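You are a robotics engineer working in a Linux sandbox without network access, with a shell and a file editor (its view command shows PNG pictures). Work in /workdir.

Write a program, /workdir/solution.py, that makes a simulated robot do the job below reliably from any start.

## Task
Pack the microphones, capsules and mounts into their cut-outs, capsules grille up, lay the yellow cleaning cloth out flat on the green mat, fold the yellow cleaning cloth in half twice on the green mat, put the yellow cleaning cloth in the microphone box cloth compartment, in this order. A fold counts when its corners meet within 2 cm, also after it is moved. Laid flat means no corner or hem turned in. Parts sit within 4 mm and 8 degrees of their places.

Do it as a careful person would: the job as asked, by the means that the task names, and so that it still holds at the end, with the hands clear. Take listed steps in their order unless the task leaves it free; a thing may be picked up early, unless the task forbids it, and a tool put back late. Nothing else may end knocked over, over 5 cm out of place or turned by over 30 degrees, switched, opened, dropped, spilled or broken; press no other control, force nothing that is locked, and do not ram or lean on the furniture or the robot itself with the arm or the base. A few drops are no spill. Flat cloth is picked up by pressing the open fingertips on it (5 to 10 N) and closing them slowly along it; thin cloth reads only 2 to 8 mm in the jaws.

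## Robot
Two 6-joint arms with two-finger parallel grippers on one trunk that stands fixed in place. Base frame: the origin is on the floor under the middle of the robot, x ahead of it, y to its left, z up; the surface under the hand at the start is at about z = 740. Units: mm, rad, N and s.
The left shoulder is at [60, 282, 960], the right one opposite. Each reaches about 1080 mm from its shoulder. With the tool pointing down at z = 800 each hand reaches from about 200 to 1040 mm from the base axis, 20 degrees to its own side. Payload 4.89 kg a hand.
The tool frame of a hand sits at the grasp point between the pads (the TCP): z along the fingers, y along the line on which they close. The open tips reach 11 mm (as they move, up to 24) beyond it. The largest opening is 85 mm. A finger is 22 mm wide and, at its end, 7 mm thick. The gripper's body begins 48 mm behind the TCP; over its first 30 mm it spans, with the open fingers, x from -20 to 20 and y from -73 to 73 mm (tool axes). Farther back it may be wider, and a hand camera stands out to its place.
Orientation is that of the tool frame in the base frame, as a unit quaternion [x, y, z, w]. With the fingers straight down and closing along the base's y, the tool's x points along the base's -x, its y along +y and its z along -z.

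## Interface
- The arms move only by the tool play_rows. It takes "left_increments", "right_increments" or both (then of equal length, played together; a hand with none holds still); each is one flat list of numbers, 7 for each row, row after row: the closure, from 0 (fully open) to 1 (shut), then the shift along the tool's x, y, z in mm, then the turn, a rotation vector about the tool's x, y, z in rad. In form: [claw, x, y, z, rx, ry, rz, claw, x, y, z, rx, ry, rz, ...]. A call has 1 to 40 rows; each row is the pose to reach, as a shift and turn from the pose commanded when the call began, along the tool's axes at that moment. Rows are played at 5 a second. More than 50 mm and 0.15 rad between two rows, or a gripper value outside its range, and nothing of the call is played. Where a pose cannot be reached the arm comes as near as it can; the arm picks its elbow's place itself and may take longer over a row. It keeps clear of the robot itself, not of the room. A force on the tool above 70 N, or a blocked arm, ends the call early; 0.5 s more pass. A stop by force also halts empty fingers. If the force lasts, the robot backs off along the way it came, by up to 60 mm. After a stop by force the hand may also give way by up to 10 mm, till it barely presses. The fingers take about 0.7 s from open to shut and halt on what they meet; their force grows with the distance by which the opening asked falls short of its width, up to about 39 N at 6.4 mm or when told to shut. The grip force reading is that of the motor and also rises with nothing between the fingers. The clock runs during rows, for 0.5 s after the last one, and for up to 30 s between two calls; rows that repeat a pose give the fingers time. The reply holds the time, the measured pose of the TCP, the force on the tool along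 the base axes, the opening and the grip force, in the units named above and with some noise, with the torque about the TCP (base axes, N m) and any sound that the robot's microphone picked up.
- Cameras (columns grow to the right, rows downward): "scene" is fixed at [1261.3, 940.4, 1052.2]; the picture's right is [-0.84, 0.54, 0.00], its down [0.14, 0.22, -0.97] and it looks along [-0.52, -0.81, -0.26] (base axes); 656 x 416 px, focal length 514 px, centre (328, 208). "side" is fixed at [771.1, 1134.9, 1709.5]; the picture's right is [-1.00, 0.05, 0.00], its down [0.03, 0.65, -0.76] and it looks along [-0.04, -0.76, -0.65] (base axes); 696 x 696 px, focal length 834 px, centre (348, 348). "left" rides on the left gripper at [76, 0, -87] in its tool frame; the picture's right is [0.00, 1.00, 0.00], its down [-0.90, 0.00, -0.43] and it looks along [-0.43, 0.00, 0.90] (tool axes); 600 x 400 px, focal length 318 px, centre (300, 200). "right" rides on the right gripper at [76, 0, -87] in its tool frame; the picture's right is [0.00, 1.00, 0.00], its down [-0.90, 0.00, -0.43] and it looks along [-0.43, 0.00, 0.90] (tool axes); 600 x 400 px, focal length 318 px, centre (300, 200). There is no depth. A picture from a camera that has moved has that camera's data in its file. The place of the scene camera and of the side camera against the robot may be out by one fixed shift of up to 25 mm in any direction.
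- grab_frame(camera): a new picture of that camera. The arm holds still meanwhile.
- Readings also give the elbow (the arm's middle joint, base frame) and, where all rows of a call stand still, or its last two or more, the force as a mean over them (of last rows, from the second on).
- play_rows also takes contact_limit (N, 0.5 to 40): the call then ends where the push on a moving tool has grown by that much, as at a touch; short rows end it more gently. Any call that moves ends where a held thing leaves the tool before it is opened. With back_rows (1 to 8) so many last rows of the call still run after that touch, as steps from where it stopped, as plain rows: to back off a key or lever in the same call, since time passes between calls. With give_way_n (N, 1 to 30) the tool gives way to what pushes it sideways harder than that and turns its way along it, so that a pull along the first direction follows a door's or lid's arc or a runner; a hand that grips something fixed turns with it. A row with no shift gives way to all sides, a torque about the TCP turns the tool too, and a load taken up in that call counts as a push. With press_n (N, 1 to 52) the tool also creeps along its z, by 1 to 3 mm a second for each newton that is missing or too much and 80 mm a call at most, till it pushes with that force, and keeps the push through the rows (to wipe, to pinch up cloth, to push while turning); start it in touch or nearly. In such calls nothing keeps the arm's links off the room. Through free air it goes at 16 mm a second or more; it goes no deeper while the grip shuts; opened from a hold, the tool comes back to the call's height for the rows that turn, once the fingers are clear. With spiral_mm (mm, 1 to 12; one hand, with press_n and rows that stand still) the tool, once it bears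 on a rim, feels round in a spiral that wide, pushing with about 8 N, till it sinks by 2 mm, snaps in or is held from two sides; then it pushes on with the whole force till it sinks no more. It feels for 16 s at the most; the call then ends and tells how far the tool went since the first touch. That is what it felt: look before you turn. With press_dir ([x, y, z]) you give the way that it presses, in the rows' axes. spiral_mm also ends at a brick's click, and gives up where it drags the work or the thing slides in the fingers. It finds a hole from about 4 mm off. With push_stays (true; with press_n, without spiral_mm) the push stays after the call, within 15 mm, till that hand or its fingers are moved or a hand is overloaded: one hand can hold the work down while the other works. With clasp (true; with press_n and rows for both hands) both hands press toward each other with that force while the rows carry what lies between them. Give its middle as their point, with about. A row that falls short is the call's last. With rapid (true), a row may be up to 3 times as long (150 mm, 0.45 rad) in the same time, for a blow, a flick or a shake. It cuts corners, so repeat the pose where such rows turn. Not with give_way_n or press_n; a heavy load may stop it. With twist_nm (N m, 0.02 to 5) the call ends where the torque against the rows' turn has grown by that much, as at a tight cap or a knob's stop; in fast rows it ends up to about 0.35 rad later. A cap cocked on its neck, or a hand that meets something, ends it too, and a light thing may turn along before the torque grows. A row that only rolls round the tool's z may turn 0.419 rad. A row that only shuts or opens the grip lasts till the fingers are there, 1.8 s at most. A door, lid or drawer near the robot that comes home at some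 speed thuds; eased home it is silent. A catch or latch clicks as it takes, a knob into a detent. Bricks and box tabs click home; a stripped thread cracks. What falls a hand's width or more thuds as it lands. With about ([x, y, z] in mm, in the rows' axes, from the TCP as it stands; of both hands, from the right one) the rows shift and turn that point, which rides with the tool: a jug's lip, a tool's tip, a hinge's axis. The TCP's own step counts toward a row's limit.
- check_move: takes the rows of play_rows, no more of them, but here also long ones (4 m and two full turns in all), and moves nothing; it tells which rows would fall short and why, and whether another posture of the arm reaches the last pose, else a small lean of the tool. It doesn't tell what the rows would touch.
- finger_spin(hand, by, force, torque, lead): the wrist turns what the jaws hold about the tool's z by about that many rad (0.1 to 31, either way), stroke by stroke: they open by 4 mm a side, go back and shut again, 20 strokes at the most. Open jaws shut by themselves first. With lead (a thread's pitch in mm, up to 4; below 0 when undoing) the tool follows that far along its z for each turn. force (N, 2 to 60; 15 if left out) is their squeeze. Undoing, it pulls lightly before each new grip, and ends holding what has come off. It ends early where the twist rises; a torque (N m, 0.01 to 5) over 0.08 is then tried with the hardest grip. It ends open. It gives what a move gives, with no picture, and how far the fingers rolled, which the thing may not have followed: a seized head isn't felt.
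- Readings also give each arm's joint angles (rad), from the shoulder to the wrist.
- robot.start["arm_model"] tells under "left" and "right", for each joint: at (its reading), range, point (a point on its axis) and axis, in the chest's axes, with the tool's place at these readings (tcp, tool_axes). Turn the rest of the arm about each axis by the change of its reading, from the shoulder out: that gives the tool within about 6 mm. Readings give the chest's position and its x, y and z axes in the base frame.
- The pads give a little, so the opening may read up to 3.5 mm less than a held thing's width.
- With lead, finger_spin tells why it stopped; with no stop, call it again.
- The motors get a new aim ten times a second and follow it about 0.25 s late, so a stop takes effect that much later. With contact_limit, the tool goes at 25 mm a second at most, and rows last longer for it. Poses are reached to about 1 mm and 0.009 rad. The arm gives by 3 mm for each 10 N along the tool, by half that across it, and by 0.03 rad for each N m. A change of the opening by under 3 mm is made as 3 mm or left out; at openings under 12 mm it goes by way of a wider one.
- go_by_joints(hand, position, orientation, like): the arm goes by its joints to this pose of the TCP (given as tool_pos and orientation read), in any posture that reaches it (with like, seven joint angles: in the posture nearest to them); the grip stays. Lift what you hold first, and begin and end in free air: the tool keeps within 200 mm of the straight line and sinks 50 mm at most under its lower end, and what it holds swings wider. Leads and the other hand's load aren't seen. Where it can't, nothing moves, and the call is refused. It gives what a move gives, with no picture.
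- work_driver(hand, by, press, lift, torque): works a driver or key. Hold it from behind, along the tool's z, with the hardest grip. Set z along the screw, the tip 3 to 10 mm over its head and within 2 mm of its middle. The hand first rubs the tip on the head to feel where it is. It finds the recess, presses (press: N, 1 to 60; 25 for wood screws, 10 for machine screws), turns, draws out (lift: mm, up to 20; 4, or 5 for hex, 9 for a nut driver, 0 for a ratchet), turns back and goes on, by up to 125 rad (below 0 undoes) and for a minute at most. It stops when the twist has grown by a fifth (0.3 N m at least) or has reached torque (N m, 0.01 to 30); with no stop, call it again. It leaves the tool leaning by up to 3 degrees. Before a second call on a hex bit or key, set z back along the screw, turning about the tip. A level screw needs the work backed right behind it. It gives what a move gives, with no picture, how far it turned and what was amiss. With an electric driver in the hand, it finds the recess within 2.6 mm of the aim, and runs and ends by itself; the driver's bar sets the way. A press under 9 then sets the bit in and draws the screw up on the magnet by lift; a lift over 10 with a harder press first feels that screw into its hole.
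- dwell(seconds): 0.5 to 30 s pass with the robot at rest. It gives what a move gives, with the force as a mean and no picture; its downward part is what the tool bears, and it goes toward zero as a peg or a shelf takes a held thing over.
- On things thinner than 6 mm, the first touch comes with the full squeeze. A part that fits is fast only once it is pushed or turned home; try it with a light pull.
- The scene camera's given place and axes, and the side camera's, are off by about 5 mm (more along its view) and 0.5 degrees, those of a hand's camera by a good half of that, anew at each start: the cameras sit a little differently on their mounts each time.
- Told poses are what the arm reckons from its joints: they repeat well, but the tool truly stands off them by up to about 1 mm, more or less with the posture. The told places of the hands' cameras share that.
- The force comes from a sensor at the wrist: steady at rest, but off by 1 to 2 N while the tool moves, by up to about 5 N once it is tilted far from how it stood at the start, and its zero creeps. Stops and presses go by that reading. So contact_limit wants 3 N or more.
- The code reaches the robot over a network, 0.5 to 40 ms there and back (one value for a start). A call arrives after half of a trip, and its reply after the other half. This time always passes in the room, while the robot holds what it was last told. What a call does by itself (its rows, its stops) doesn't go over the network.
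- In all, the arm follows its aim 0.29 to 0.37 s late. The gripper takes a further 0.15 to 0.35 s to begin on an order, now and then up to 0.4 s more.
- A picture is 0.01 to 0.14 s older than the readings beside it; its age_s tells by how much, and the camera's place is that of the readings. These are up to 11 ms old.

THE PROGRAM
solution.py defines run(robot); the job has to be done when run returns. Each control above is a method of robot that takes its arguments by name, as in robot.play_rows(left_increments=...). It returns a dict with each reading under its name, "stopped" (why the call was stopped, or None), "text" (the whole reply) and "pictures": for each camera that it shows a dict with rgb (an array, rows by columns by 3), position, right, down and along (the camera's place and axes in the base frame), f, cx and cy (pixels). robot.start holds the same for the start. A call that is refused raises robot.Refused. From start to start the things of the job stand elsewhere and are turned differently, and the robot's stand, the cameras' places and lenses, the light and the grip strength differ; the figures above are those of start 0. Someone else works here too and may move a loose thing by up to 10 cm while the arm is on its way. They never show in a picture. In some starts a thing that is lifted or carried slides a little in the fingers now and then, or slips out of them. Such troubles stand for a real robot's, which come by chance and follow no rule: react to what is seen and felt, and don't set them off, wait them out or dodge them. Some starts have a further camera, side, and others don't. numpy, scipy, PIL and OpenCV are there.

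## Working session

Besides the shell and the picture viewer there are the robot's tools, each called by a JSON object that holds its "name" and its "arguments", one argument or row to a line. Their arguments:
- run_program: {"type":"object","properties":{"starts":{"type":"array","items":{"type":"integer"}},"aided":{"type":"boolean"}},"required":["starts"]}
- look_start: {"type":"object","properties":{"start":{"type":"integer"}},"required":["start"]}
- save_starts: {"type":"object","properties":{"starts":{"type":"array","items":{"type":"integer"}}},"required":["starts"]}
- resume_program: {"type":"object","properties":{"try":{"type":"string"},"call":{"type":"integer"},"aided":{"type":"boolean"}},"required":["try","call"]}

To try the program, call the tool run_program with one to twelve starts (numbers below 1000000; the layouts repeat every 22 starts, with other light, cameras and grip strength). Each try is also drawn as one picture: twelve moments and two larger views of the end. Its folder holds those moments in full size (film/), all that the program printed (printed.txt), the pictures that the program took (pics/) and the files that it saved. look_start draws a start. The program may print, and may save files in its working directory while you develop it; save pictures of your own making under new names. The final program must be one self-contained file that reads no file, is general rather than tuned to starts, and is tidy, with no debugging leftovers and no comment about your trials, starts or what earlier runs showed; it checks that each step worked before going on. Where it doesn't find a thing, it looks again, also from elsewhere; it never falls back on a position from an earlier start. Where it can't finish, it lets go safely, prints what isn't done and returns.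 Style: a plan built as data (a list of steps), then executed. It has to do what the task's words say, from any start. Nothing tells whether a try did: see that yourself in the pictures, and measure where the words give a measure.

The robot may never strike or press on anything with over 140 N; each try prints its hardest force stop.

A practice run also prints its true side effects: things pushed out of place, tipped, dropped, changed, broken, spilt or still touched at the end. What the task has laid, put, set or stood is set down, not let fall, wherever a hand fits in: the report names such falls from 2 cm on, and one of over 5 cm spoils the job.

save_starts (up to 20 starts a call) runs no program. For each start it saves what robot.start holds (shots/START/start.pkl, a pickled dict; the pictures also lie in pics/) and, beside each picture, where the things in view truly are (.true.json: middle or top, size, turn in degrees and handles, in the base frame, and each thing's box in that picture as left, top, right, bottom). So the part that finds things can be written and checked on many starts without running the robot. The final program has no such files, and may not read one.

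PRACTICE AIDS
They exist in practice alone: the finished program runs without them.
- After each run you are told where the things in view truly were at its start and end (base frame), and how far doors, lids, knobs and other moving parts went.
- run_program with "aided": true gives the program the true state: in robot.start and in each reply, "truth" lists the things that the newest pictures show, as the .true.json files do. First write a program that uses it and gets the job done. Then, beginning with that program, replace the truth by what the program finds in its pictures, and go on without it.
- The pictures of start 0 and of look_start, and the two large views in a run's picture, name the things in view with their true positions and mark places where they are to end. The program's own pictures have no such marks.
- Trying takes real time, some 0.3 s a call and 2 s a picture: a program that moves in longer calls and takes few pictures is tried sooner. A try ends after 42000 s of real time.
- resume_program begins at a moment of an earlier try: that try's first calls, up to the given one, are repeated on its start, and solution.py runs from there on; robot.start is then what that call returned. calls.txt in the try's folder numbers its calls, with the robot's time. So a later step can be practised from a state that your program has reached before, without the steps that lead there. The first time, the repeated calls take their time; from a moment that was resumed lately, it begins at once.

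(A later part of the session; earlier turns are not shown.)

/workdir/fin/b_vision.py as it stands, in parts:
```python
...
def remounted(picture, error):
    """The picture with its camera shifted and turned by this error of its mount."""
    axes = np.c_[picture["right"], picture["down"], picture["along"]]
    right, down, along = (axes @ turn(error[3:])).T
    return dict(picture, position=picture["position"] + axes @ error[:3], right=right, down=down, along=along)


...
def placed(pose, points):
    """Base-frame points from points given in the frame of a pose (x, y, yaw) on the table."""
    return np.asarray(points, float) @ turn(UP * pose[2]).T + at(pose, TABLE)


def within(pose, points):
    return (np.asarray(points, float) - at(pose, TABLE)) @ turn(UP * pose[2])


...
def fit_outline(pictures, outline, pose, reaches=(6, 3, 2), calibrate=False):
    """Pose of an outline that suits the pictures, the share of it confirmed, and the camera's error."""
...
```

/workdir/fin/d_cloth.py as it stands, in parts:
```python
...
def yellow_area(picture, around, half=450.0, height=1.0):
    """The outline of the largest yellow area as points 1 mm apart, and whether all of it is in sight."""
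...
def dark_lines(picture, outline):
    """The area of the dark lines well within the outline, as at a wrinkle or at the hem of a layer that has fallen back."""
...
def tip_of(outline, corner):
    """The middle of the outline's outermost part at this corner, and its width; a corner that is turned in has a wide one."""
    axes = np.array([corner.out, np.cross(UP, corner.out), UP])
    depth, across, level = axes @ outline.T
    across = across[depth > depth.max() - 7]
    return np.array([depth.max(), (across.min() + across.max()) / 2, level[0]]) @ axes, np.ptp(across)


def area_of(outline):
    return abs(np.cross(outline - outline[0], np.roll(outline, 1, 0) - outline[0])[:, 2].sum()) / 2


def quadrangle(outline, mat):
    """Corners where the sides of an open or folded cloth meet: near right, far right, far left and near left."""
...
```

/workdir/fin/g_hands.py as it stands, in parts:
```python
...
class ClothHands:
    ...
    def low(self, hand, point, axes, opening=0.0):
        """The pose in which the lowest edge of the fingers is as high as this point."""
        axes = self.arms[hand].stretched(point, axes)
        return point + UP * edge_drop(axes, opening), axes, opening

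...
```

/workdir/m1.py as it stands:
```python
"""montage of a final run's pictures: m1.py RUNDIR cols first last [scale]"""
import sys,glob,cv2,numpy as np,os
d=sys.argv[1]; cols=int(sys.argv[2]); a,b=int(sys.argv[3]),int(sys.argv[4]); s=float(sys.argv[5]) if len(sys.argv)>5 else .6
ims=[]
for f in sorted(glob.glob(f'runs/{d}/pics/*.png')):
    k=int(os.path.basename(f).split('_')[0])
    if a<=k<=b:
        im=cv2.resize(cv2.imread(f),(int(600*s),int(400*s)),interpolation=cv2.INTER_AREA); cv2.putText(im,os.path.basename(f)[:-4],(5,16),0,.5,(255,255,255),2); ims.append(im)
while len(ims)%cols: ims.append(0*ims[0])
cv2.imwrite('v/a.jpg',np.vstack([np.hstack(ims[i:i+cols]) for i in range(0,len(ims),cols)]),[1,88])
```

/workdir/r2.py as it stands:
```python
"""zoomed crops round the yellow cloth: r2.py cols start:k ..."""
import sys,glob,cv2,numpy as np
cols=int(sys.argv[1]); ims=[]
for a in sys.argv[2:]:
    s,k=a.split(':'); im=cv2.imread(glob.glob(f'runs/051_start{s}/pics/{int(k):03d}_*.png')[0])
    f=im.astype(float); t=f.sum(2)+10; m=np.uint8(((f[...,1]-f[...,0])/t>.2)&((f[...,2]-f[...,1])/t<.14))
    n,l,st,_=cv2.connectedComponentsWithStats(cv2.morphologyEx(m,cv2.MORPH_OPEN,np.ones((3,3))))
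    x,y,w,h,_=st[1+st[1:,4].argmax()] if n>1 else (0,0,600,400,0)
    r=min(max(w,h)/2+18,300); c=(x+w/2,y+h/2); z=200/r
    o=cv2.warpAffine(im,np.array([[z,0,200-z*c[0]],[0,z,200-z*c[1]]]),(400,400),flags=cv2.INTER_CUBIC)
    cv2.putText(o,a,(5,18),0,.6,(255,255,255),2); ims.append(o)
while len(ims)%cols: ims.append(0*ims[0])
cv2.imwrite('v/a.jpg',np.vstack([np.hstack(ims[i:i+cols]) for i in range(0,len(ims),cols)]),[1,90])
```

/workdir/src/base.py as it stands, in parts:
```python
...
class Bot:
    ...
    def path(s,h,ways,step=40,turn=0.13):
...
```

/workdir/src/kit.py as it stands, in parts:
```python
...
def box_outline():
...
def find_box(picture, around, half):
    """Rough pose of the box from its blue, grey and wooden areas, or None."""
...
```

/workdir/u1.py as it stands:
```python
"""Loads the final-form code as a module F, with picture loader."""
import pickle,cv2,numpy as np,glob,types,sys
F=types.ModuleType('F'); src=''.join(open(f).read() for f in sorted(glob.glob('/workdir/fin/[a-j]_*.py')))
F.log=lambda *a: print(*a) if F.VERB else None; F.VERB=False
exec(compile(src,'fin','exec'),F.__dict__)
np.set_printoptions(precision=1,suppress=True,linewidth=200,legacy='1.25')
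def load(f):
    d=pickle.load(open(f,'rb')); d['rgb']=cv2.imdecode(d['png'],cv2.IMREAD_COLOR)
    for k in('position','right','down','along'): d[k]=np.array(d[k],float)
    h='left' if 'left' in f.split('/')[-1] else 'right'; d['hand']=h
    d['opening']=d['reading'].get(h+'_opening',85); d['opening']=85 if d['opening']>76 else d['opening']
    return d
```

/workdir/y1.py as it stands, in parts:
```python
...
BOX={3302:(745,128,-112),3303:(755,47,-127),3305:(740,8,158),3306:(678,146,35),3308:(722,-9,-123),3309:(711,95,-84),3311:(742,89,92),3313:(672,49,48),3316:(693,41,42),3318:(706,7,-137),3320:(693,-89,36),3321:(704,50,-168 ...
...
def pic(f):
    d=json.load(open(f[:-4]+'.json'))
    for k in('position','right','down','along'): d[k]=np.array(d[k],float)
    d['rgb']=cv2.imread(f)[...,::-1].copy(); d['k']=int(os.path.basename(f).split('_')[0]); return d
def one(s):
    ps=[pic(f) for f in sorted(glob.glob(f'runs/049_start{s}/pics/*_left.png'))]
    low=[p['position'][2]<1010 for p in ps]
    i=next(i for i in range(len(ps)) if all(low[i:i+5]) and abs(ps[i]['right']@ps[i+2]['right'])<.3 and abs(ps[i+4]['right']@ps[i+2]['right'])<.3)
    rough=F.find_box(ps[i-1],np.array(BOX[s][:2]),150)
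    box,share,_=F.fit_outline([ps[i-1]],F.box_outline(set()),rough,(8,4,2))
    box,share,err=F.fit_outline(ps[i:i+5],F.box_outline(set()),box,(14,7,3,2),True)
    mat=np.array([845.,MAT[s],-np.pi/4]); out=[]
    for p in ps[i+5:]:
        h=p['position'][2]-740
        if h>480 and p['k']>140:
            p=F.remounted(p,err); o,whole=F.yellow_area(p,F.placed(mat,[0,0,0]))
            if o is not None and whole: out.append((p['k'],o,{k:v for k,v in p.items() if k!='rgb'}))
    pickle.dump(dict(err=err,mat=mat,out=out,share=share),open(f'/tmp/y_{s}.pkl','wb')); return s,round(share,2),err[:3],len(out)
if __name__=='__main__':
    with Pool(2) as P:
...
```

View /workdir/v/a.jpg

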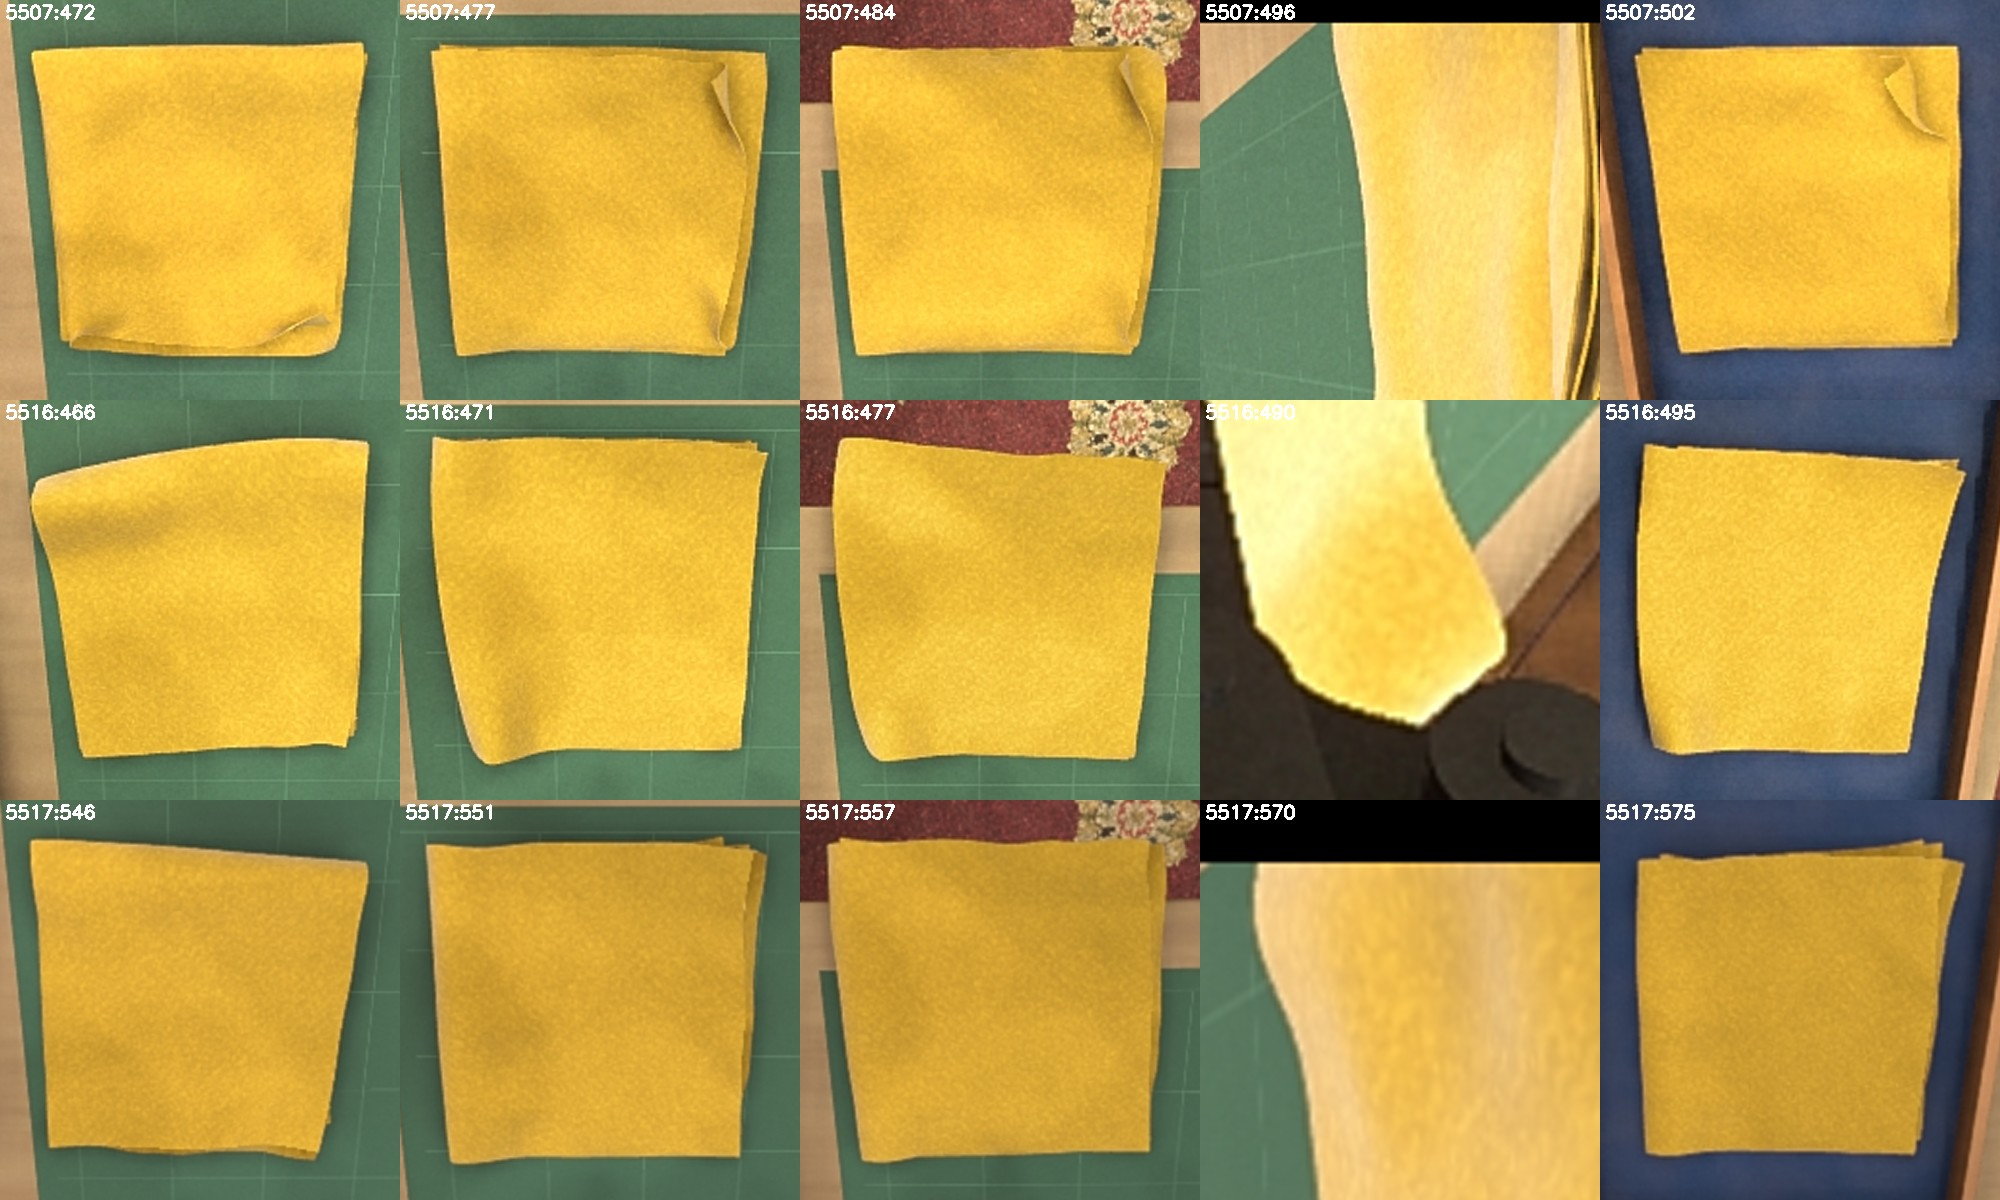

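```bash
cd /workdir; cat > r3.py <<'E'
"""the check pictures (last fold 1, fold 2, turned, stowed) of each final try"""
import glob,json,os,pickle
out={}
for d in sorted(glob.glob('runs/051_*')+glob.glob('runs/049_*')):
    fs=sorted(glob.glob(d+'/pics/*_left.png'),key=lambda f:int(os.path.basename(f).split('_')[0]))
    hs=[json.load(open(f[:-4]+'.json'))['position'][2]-740 for f in fs]; ks=[int(os.path.basename(f).split('_')[0]) for f in fs]
    last=max(i for i,h in enumerate(hs) if h>500)
    print(d[-4:],[(k,round(h)) for k,h in zip(ks[last+1:],hs[last+1:])])
    q=[i for i in range(last,len(fs)) if 285<hs[i]<312]; 
    if not q: continue
    box=[i for i in range(q[-1]+1,len(fs)) if hs[i]>360]
    out[int(d[-4:])]=dict(one=ks[last+1],two=ks[q[0]],turned=ks[q[1]],edge=ks[q[-1]],box=ks[box[1]])
pickle.dump(out,open('checks.pkl','wb'))
E
python3 r3.py; sed -i "s#runs/051_start#runs/0[45][19]_start#" r2.py; python3 r2.py 6 $(python3 -c "
import pickle; d=pickle.load(open('/workdir/checks.pkl','rb'))
print(*[f'{s}:{v[k]}' for s,v in d.items() if s>5000 and s not in (5507,5516,5517) for k in ('turned','box')])")
```

```text
3302 [(522, 359), (528, 357), (535, 223), (540, 300), (545, 297), (551, 297), (553, 375), (563, 375), (565, 375), (567, 374), (569, 188), (577, 414)]
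3303 [(581, 359), (588, 357), (594, 358), (600, 221), (605, 300), (610, 298), (617, 297), (619, 375), (628, 375), (630, 375), (632, 375), (634, 189), (642, 415)]
3305 [(708, 360), (715, 358), (721, 250), (726, 300), (731, 297), (737, 297), (739, 375), (749, 375), (751, 375), (753, 374), (755, 188), (763, 415)]
3306 [(265, 359), (272, 356), (279, 250), (284, 300), (290, 297), (296, 297), (298, 376), (310, 375), (313, 374), (315, 375), (317, 189), (325, 413), (327, 190), (336, 374)]
3308 [(695, 359), (701, 356), (707, 246), (712, 300), (717, 296), (723, 297), (725, 376), (735, 374), (737, 375), (739, 374)]
3309 [(635, 358), (641, 357), (647, 223), (652, 300), (657, 297), (663, 298), (665, 374), (677, 374), (679, 376), (681, 374), (683, 189), (691, 415)]
3311 [(655, 359), (661, 358), (667, 248), (672, 299), (678, 297), (684, 297), (686, 375), (695, 374), (697, 375), (699, 375), (701, 188), (710, 414)]
3313 [(280, 360), (287, 356), (293, 224), (299, 300), (304, 298), (311, 297), (313, 375), (325, 375), (327, 375), (329, 375), (331, 188), (339, 414)]
3316 [(638, 373), (640, 189), (648, 414), (650, 189), (659, 375)]
3318 [(370, 360), (376, 358), (382, 244), (388, 299), (393, 298), (399, 298), (401, 376), (411, 375), (413, 374), (415, 376), (417, 189), (426, 414)]
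3320 [(448, 360), (454, 356), (461, 251), (466, 299), (471, 296), (477, 296)]
Traceback (most recent call last):
  File "/workdir/r3.py", line 12, in <module>
    out[int(d[-4:])]=dict(one=ks[last+1],two=ks[q[0]],turned=ks[q[1]],edge=ks[q[-1]],box=ks[box[1]])
                                                                                            ~~~^^^
IndexError: list index out of range
Traceback (most recent call last):
  File "<string>", line 2, in <module>
    import pickle; d=pickle.load(open('/workdir/checks.pkl','rb'))
                                 ~~~~^^^^^^^^^^^^^^^^^^^^^^^^^^^^
FileNotFoundError: [Errno 2] No such file or directory: '/workdir/checks.pkl'
Traceback (most recent call last):
  File "/workdir/r2.py", line 13, in <module>
    cv2.imwrite('v/a.jpg',np.vstack([np.hstack(ims[i:i+cols]) for i in range(0,len(ims),cols)]),[1,90])
                          ~~~~~~~~~^^^^^^^^^^^^^^^^^^^^^^^^^^^^^^^^^^^^^^^^^^^^^^^^^^^^^^^^^^^^
ValueError: need at least one array to concatenate
```

View /workdir/v/a.jpg

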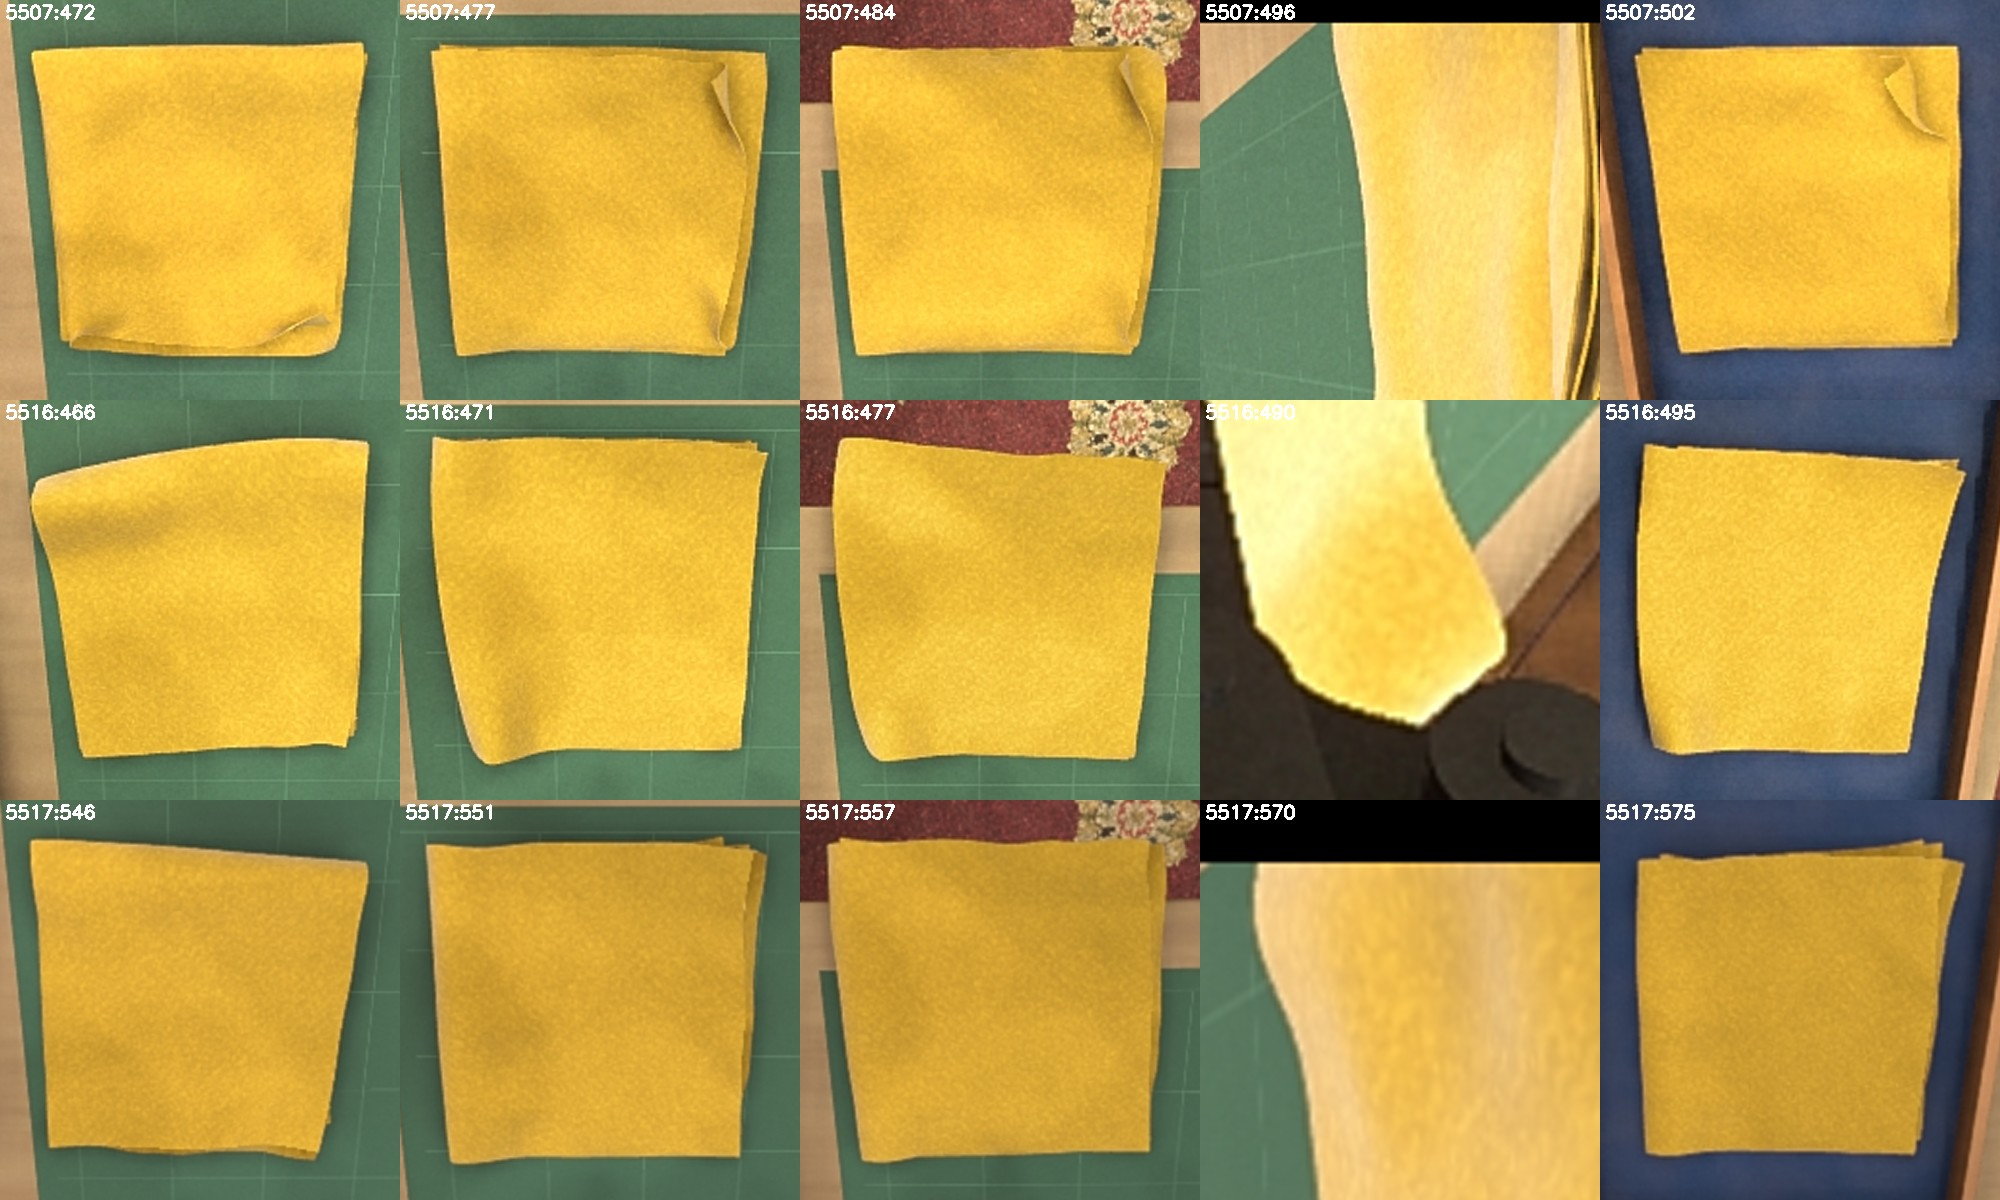

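```bash
cd /workdir; sed -i "s#/pics/\*_left.png#/pics/*_[lr][ei]*.png#; /^    print(d\[-4:\]/d" r3.py; python3 r3.py; python3 r2.py 6 $(python3 -c "
import pickle; d=pickle.load(open('/workdir/checks.pkl','rb'))
print(*[f'{s}:{v[k]}' for s,v in d.items() if s>5000 and s not in (5507,5516,5517) for k in ('turned','box')])"); python3 -c "
import pickle; print(pickle.load(open('/workdir/checks.pkl','rb')))"
```

```text
{3302: {'one': 522, 'two': 540, 'turned': 545, 'edge': 551, 'box': 563}, 3303: {'one': 581, 'two': 605, 'turned': 610, 'edge': 617, 'box': 628}, 3305: {'one': 708, 'two': 726, 'turned': 731, 'edge': 737, 'box': 749}, 3306: {'one': 265, 'two': 284, 'turned': 290, 'edge': 296, 'box': 310}, 3308: {'one': 695, 'two': 712, 'turned': 717, 'edge': 723, 'box': 735}, 3309: {'one': 635, 'two': 652, 'turned': 657, 'edge': 663, 'box': 677}, 3311: {'one': 655, 'two': 672, 'turned': 678, 'edge': 684, 'box': 695}, 3313: {'one': 280, 'two': 299, 'turned': 304, 'edge': 311, 'box': 325}, 3318: {'one': 370, 'two': 388, 'turned': 393, 'edge': 399, 'box': 411}, 3320: {'one': 448, 'two': 466, 'turned': 471, 'edge': 477, 'box': 489}, 5500: {'one': 403, 'two': 424, 'turned': 429, 'edge': 435, 'box': 453}, 5501: {'one': 351, 'two': 372, 'turned': 378, 'edge': 384, 'box': 402}, 5504: {'one': 380, 'two': 403, 'turned': 408, 'edge': 415, 'box': 435}, 5506: {'one': 295, 'two': 316, 'turned': 322, 'edge': 328, 'box': 347}, 5507: {'one': 451, 'two': 472, 'turned': 477, 'edge': 484, 'box': 502}, 5508: {'one': 579, 'two': 599, 'turned': 605, 'edge': 611, 'box': 628}, 5510: {'one': 609, 'two': 636, 'turned': 641, 'edge': 648, 'box': 665}, 5512: {'one': 729, 'two': 749, 'turned': 754, 'edge': 761, 'box': 778}, 5514: {'one': 714, 'two': 734, 'turned': 739, 'edge': 746, 'box': 766}, 5516: {'one':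 445, 'two': 466, 'turned': 471, 'edge': 477, 'box': 495}, 5517: {'one': 525, 'two': 546, 'turned': 551, 'edge': 557, 'box': 575}, 5519: {'one': 480, 'two': 501, 'turned': 507, 'edge': 513, 'box': 531}}
```

View /workdir/v/a.jpg

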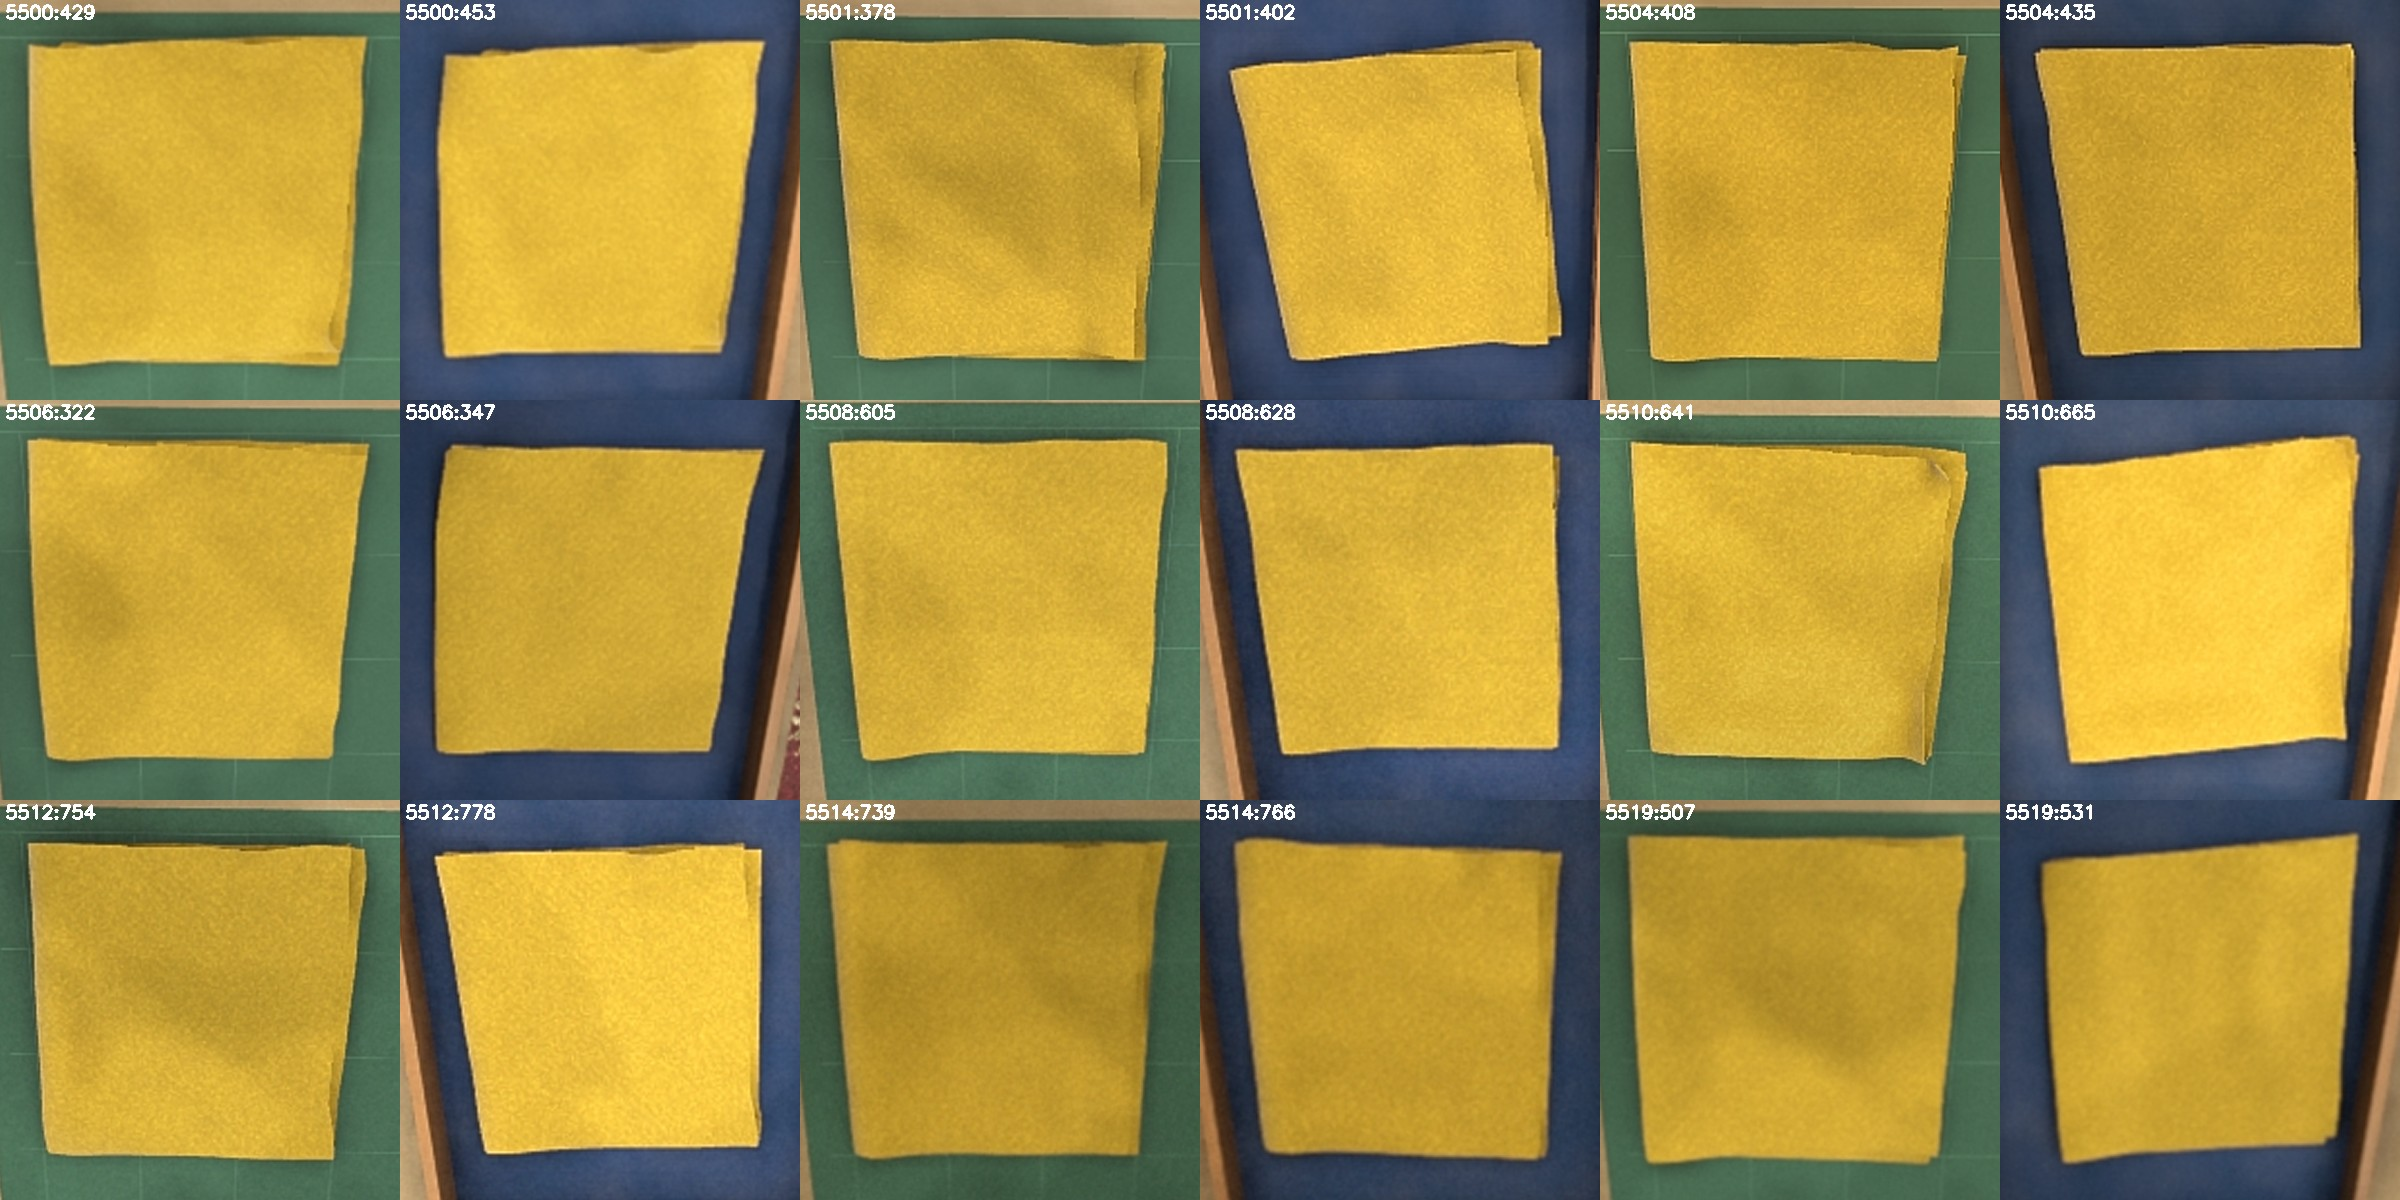

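```bash
cd /workdir; cat > r4.py <<'E'
"""calibration + outlines of all fold check pictures of run 051 -> /tmp/c_<start>.pkl"""
from y1 import *
BOXC={5500:(550,82,279),5501:(725,58,350),5504:(677,77,279),5506:(678,146,279),5507:(682,124,279),5508:(722,-9,279),5510:(796,66,314),5512:(675,139,350),5514:(689,93,279),5516:(693,41,279),5517:(646,187,279),5519:(715,102,350)}
def files(s): return sorted(glob.glob(f'runs/0[45][19]_start{s}/pics/*_left.png'),key=lambda f:int(os.path.basename(f).split('_')[0]))
def cal(s):
    if s<5000: d=pickle.load(open(f'/tmp/y_{s}.pkl','rb')); return d['err'],d['mat']
    J=[json.load(open(f[:-4]+'.json')) for f in files(s)]; low=[p['position'][2]<1010 for p in J]; R=[np.array(p['right']) for p in J]
    i=next(i for i in range(len(J)) if all(low[i:i+5]) and abs(R[i]@R[i+2])<.3 and abs(R[i+4]@R[i+2])<.3)
    ps=[pic(f) for f in files(s)[i-1:i+5]]
    rough=F.find_box(ps[0],np.array(BOXC[s][:2]),150)
    box,share,_=F.fit_outline([ps[0]],F.box_outline(set()),rough,(8,4,2))
    box,share,err=F.fit_outline(ps[1:],F.box_outline(set()),box,(14,7,3,2),True)
    return err,np.array([880. if s==5510 else 845.,BOXC[s][2],-np.pi/4])
def two(s):
    try: err,mat=cal(s)
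    except Exception as e: print(s,'nocal',repr(e)); err,mat=np.zeros(6),np.array([880. if s==5510 else 845.,BOXC[s][2],-np.pi/4])
    out=[]
    for f in files(s):
        h=json.load(open(f[:-4]+'.json'))['position'][2]-740
        if int(os.path.basename(f).split('_')[0])<150 or not (285<h<312 or 345<h<366): continue
        p=F.remounted(pic(f),err); o,whole=F.yellow_area(p,F.placed(mat,[-60,-110,0]),height=5. if h<320 else 3.)
        if o is not None and whole and F.area_of(o)>.18*292**2: out.append((p['k'],p,o))
    pickle.dump(dict(err=err,mat=mat,out=out),open(f'/tmp/c_{s}.pkl','wb')); return s
if __name__=='__main__':
    with Pool(2) as P: print(list(P.imap(two,[*BOXC,*[s for s in BOX if s!=3316]])))
E
time OMP_NUM_THREADS=1 python3 r4.py
cat > r5.py <<'E'
from u1 import *
BAD={5507:39,5516:27,5517:22,3308:24}
def bow(o,q):
    """largest deviation of the outline from each side's line, ends left out"""
    out=[]
    for c in q:
        d=o-c.point; a=d@c.hems[0]; n=d@np.cross(F.UP,c.hems[0]); m=(a>10)&(a<c.lengths[0]-10)&(abs(n)<30)
        out.append(np.ptp(n[m]))
    return out
for f in sorted(glob.glob('/tmp/c_*.pkl'))[::-1]:
    s=int(f[7:11]); d=pickle.load(open(f,'rb')); print(s,BAD.get(s,''))
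    for k,p,o in d['out']:
        q=F.quadrangle(o,d['mat']); a=F.area_of(o)/292**2; L=297 if a>.4 else 148.5
        if F.within(d['mat'],o)[:,0].min()<-216: continue
        print(f'   {k} a{a:.3f} ex',*[f'{c.lengths[0]-l:3.0f}' for c,l in zip(q,[L,148.5]*2)],' gap',*[f'{c.gap:2.0f}' for c in q],' ang',*[f'{np.degrees(c.angle)-90:2.0f}' for c in q],' bow',*[f'{b:2.0f}' for b in bow(o,q)],' tip',*[f'{F.tip_of(o,c)[1]:2.0f}' for c in q],' dark',F.dark_lines(p,o))
E
python3 r5.py
```

```text
[5500, 5501, 5504, 5506, 5507, 5508, 5510, 5512, 5514, 5516, 5517, 5519, 3302, 3303, 3305, 3306, 3308, 3309, 3311, 3313, 3318, 3320, 3321]
5519 
   480 a0.524 ex   1   2   1  -1  gap  1  2 -2  6  ang  1 -1  0 -0  bow  3  5  5  2  tip 16 17 18 27  dark 1
   501 a0.266 ex   3   3  -1   3  gap  2  3  1  3  ang -1 -0  0  1  bow  2  2  1  2  tip 18 23 19 19  dark 0
   507 a0.264 ex   0   3   3  -0  gap  4  0  5  2  ang  1 -0 -1 -0  bow  2  5  2  1  tip 20 19 23 19  dark 0
5517 22
   247 a0.515 ex   4  -1   2  -2  gap 11  1  5  2  ang  1 -1  1 -0  bow 10  2  4 11  tip 39 17 24 15  dark 0
   525 a0.518 ex   2  -2   4   1  gap  3  1  7  7  ang -1  2 -1  1  bow  2  4  5  6  tip 19 17 23 29  dark 0
   546 a0.258 ex   2  -1  -7   5  gap  2  1  2  1  ang -4  0  2  1  bow  2  4  2  2  tip 18 16 19 17  dark 0
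   551 a0.257 ex  -1   3   1  -4  gap  0  1  2  5  ang  3 -2  0 -1  bow  2  4  2  4  tip 16 18 16 21  dark 0
5516 27
   298 a0.515 ex   3  -2   6  -3  gap 10  0  5  6  ang  1  1 -1 -1  bow 10  2  4 11  tip 35 16 19 21  dark 0
   376 a0.517 ex   4  -2  -1   2  gap  3 11  2  4  ang -1 -1  1  1  bow 10 10  4  3  tip 18 31 21 23  dark 0
   445 a0.519 ex  -1   1   6  -0  gap  7  1  5  7  ang  2  0 -1 -2  bow  7  2  4  3  tip 25 15 20 23  dark 119
   466 a0.253 ex  -9  -2   4   4  gap  3  3  4  7  ang  4  1  1 -6  bow  5  3  2  8  tip 22 20 21 19  dark 0
   471 a0.255 ex   3  -6  -2   4  gap  9  3  2  4  ang -4  2  1  0  bow  7  8  2  3  tip 22 20 19 21  dark 0
5514 
   714 a0.518 ex  -0  -0   1   1  gap  2  0  1  6  ang -0  1 -0 -0  bow  2  2  3  2  tip 19 17 15 26  dark 0
   734 a0.262 ex   2   1  -0   2  gap  3  2 -1  3  ang  0 -1  2 -1  bow  2  3  2  2  tip 20 17 16 19  dark 0
   739 a0.260 ex   2   1  -0  -1  gap  3  2  1 -1  ang -0 -0 -1  1  bow  3  3  3  1  tip 19 20 17 14  dark 0
5512 
   448 a0.518 ex   4  -1  -1  -0  gap  2 -1  1  1  ang -2  0  0  2  bow  3  3  4  2  tip 18 18 20 16  dark 0
   469 a0.260 ex   1  -1  -0   3  gap  2  3  1  5  ang  0 -1  2 -2  bow  1  3  2  2  tip 17 20 19 21  dark 281
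   729 a0.519 ex   3  -2   4   0  gap  4 -0  6  1  ang -2  3 -2  2  bow  2  7  3  2  tip 20 16 14 19  dark 0
   749 a0.261 ex   0  -0   2   2  gap  4  1  3  2  ang -2  2 -1  1  bow  1  2  3  2  tip 20 17 21 19  dark 0
   754 a0.259 ex  -1  -1   2   1  gap  2  3  2  4  ang  1  0  0 -2  bow  3  1  1  1  tip 17 20 18 21  dark 0
5510 
   266 a0.519 ex   2  -0   3  -1  gap 10 -0  3  3  ang  0  0 -0 -0  bow  9  4  4 12  tip 35 15 15 18  dark 382
   609 a0.514 ex   3  -3   1  -1  gap  2 -1  3  6  ang -1  0 -0  1  bow  6  3  6  3  tip 19 16 22 21  dark 0
   636 a0.262 ex   0   1   2   2  gap  2  2  3  2  ang  1  0  0 -1  bow  1  4  3  2  tip 18 14 21 18  dark 28
   641 a0.263 ex   2   1   3   1  gap  2  4  4  3  ang  1 -0  0 -1  bow  2  2  3  1  tip 18 19 19 20  dark 15
5508 
   579 a0.520 ex  -3   2   6  -0  gap  2  1  6  5  ang  1  2 -3 -1  bow  3  3  6  2  tip 18 18 21 20  dark 8
   599 a0.267 ex  -0   3   3   3  gap  0  2  2  2  ang  1  0 -0 -1  bow  4  2  2  1  tip 18 19 19 18  dark 0
   605 a0.267 ex   2   2   3   1  gap  3 -1  2  2  ang -0  1 -1  1  bow  1  6  2  1  tip 18 18 18 18  dark 0
5507 39
   258 a0.521 ex   2  -0   4  -0  gap  3 -1  6 -0  ang -1  2 -2  1  bow  2  3  2  2  tip 19 15 26 16  dark 0
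   280 a0.263 ex   3   5  -1   1  gap -0 13  1  2  ang  3 -4  3 -1  bow 18 19  3  3  tip 18 34 17 17  dark 226
   451 a0.527 ex   1   0   5   3  gap  2  1  8  2  ang  1  1 -1 -1  bow  2  3  5  2  tip 19 17 26 15  dark 0
   472 a0.265 ex   1  -0   6   1  gap  1  6  8  1  ang  0  2 -1 -0  bow  3  4  3  1  tip 16 24 28 19  dark 158
   477 a0.266 ex  -0   2   0   6  gap  3 -1  5  5  ang -0  0  1 -1  bow  1  5  3  2  tip 19 17 24 21  dark 375
5506 
   295 a0.527 ex   1   3   6  -1  gap  2  1 -2  7  ang  1  1 -2 -0  bow  1  4  7  3  tip 17 17 15 28  dark 0
   316 a0.262 ex   1   0  -1   3  gap  4  2  1  2  ang -2  1 -0  1  bow  2  2  3  2  tip 19 17 17 19  dark 0
   322 a0.263 ex   2   2   1   0  gap  3  4  3  1  ang  1 -2  1 -0  bow  4  3  2  1  tip 19 20 18 17  dark 0
5504 
   255 a0.514 ex  -0   2   8  -4  gap  2 -0  3 11  ang  4 -1 -0 -3  bow 13  3 22 14  tip 13 14 22 14  dark 47
   380 a0.519 ex  -1   0   2   1  gap  1  0  2  4  ang  1  0 -0 -1  bow  2  1  3  3  tip 17 17 18 17  dark 0
   403 a0.260 ex  -0  -1  -0   3  gap  1  1  2  3  ang  0 -0  2 -2  bow  2  2  2  1  tip 17 18 18 18  dark 0
   408 a0.257 ex   1  -0   0  -3  gap  3  2  2  2  ang -0 -0 -1  1  bow  2  3  2  3  tip 19 21 17 19  dark 0
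5501 
   351 a0.516 ex  -2  -1   3   0  gap  1 -1  4  0  ang  1  1 -1 -1  bow  3  2  3  3  tip 17 15 18 15  dark 0
   372 a0.258 ex  -0  -1  -3   3  gap  4 -1  3  1  ang -1  0  1 -0  bow  1  3  3  3  tip 19 14 17 16  dark 31
   378 a0.259 ex   1  -2   2  -0  gap  1  3  0  4  ang -0  1 -0 -0  bow  3  2  3  3  tip 17 20 16 18  dark 60
5500 
   403 a0.528 ex   2   1   2   2  gap  1  1  4  1  ang  1 -1  1 -1  bow  1  2  4  3  tip 19 17 18 20  dark 0
   424 a0.263 ex   3   3  -1   2  gap  2  4  2  5  ang -1 -1  0  1  bow  2  3  3  5  tip 17 21 17 19  dark 0
   429 a0.262 ex  -2   5   5  -4  gap  3  3  4  3  ang  4 -2 -2 -1  bow  4  3  2  1  tip 18 19 19 17  dark 0
3321 
   365 a0.513 ex  -2   2   6  -3  gap  9  2  3  8  ang  4 -1 -0 -3  bow 11  3  4  6  tip 21 18 23 19  dark 15
   383 a0.258 ex  -2  -4   1   4  gap  2  1  2  7  ang  0  1  2 -3  bow  3  2  2  2  tip 19 18 19 26  dark 118
   388 a0.257 ex   2  -3  -1  -0  gap  6  1  2  2  ang -3  1 -0  2  bow  2  4  2  1  tip 23 21 20 20  dark 142
3320 
   448 a0.524 ex  -0   1   4   1  gap  2  0  3  4  ang  1  1 -1 -1  bow  1  4  4  2  tip 18 16 23 23  dark 0
   466 a0.259 ex  -2   3  -2   3  gap  2  1  6  1  ang -1  1 -1  1  bow  2  3  2  1  tip 20 17 23 17  dark 0
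   471 a0.258 ex  -0  -2   3  -2  gap  1  2  2  6  ang  2 -0  0 -1  bow  1  4  3  2  tip 17 21 18 22  dark 0
3318 
   370 a0.520 ex   2  -3   7   2  gap  0 11  5  8  ang  0  1 -0 -1  bow 10 11  4  2  tip 17 39 18 27  dark 1
   388 a0.263 ex   1  -2   3   5  gap  2  8  2  4  ang  1  0  2 -3  bow  2 11  2  3  tip 20 34 20 20  dark 88
   393 a0.261 ex   2  -1   1   2  gap  4  0  8  2  ang -2  2 -1  1  bow  3 11 12  1  tip 21 18 31 17  dark 93
3313 
   280 a0.519 ex   5  -3   0   2  gap  0  1  4  6  ang -2 -0  1  1  bow  2  1  7  2  tip 16 17 24 19  dark 0
   299 a0.262 ex   2   4  -2   1  gap  2  4  2  4  ang  2 -3  2 -1  bow  3  4  3  2  tip 18 21 16 21  dark 0
   304 a0.261 ex  -1   1   5  -3  gap  3 -1  4  3  ang -0  2 -4  2  bow  2  5  2  3  tip 21 16 22 18  dark 0
3311 
   601 a0.518 ex   5  -4  14  -1  gap  4 -1  5 18  ang  3  0  0 -3  bow  6  3 31 19  tip 15 16 21 24  dark 42
   655 a0.523 ex   4   0   2   2  gap  4  8  7  5  ang -3  2 -1  2  bow  7  2  4  2  tip 21 29 24 24  dark 0
   672 a0.262 ex   0   4  -1   1  gap  2  3  5 -2  ang -3  2 -3  4  bow  1  3  4  3  tip 19 20 20 16  dark 32
   678 a0.260 ex  -2  -2   4   0  gap -0  1  3  6  ang  2  0  1 -3  bow  5  2  2  2  tip 19 19 19 21  dark 49
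3309 
   635 a0.517 ex   0  -0   7  -2  gap  9 -1  6  7  ang  1  2 -2 -0  bow  7  3  5  3  tip 30 17 26 23  dark 0
   652 a0.262 ex  -1  -0   3   4  gap  4  1  5  5  ang  1  1  0 -2  bow  2  1  2  1  tip 20 17 21 22  dark 0
   657 a0.261 ex   4  -1  -1   3  gap  5  3  2  4  ang -2  1  1  1  bow  3  2  2  2  tip 22 18 17 21  dark 0
3308 24
   695 a0.521 ex   0  -3   4   3  gap  2  0  5  2  ang -0  2 -0 -1  bow  2  2  5  4  tip 19 18 20 21  dark 0
   712 a0.260 ex  -2   2  -1   2  gap  2  1  1  3  ang  1 -0  0 -0  bow  2  2  1  1  tip 18 17 16 19  dark 7
   717 a0.257 ex   1  -1   1  -3  gap  2  2  2  1  ang  0 -0 -0  0  bow  1  3  1  1  tip 17 20 17 16  dark 50
3306 
   265 a0.520 ex   3   1  -1   0  gap  2 -0  5  3  ang -2  0 -0  2  bow  2  3  6  1  tip 18 16 19 19  dark 0
   284 a0.262 ex   3   4  -2   0  gap  2  2  4  3  ang  0 -2  1  1  bow  2  4  2  3  tip 17 17 26 19  dark 0
   290 a0.262 ex  -1   3   6  -3  gap  2  2  3  5  ang  2  1 -3 -0  bow  2  3  3  1  tip 16 19 17 26  dark 0
3305 
   519 a0.525 ex  -3   0  10   1  gap  0 -3  1  5  ang  2  3 -3 -2  bow  3  4  3  6  tip 16 15 16 25  dark 0
   708 a0.524 ex  -3   2   7   1  gap  0 -0  9 11  ang  2  2 -2 -2  bow  2  5  9  7  tip 16 16 29 28  dark 52
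   726 a0.266 ex   2  -0   5   2  gap  2  2  4  3  ang -0  1 -0 -1  bow  1  3  2  1  tip 18 19 21 20  dark 0
   731 a0.264 ex   1   3  -0   4  gap  4  1  2  4  ang -1  0  0  0  bow  1  1  2  1  tip 20 17 18 22  dark 0
3303 
   581 a0.522 ex   3  -2   7  -0  gap  2  1  4  6  ang  0  1 -1 -1  bow  4  2  3  2  tip 22 19 21 23  dark 0
   605 a0.262 ex  -1   4   1   2  gap  2  2  8  0  ang  0  1 -2  1  bow  2  2  6  2  tip 20 18 29 16  dark 3
   610 a0.261 ex   0  -3   4   2  gap  1  1  2  8  ang -0  2  0 -2  bow  3  3  3  6  tip 19 21 19 30  dark 3
3302 
   522 a0.518 ex   4   1  -3  -2  gap -1  0  0  4  ang -1 -2  1  2  bow  5  2  4  2  tip 17 16 17 25  dark 6
   540 a0.264 ex   0   5  -1   1  gap  2 -0  2  3  ang  1 -1  0  0  bow  1  2  3  2  tip 19 15 18 22  dark 0
   545 a0.264 ex   2   0   5  -1  gap  4  3  1  2  ang -0  2 -2  1  bow  1  3  1  1  tip 21 22 16 18  dark 0
real	0m30.537s
user	0m54.808s
sys	0m3.091s
```

```bash
cd /workdir; for s in 5500 5501 5504 5506 5507 5508 5510 5512 5514 5516 5517 5519; do python3 - $s <<'E'
import sys,glob,json,os
s=sys.argv[1]; fs=sorted(glob.glob(f'runs/051_start{s}/pics/*_[lr][ei]*.png'),key=lambda f:int(os.path.basename(f).split('_')[0]))
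hs=[json.load(open(f[:-4]+'.json'))['position'][2]-740 for f in fs]
i=next(i for i,h in enumerate(hs) if h>545 and i>25); print(s,'pictures before the mat look:',i,os.path.basename(fs[i]))
E
done; python3 m1.py 051_start5519 6 12 105 .55
```

```text
5500 pictures before the mat look: 35 142_left.png
5501 pictures before the mat look: 36 162_left.png
5504 pictures before the mat look: 35 142_left.png
5506 pictures before the mat look: 35 176_left.png
5507 pictures before the mat look: 35 160_left.png
5508 pictures before the mat look: 40 155_left.png
5510 pictures before the mat look: 40 153_left.png
5512 pictures before the mat look: 38 159_left.png
5514 pictures before the mat look: 38 153_left.png
5516 pictures before the mat look: 35 151_left.png
5517 pictures before the mat look: 35 153_left.png
5519 pictures before the mat look: 77 344_left.png
```

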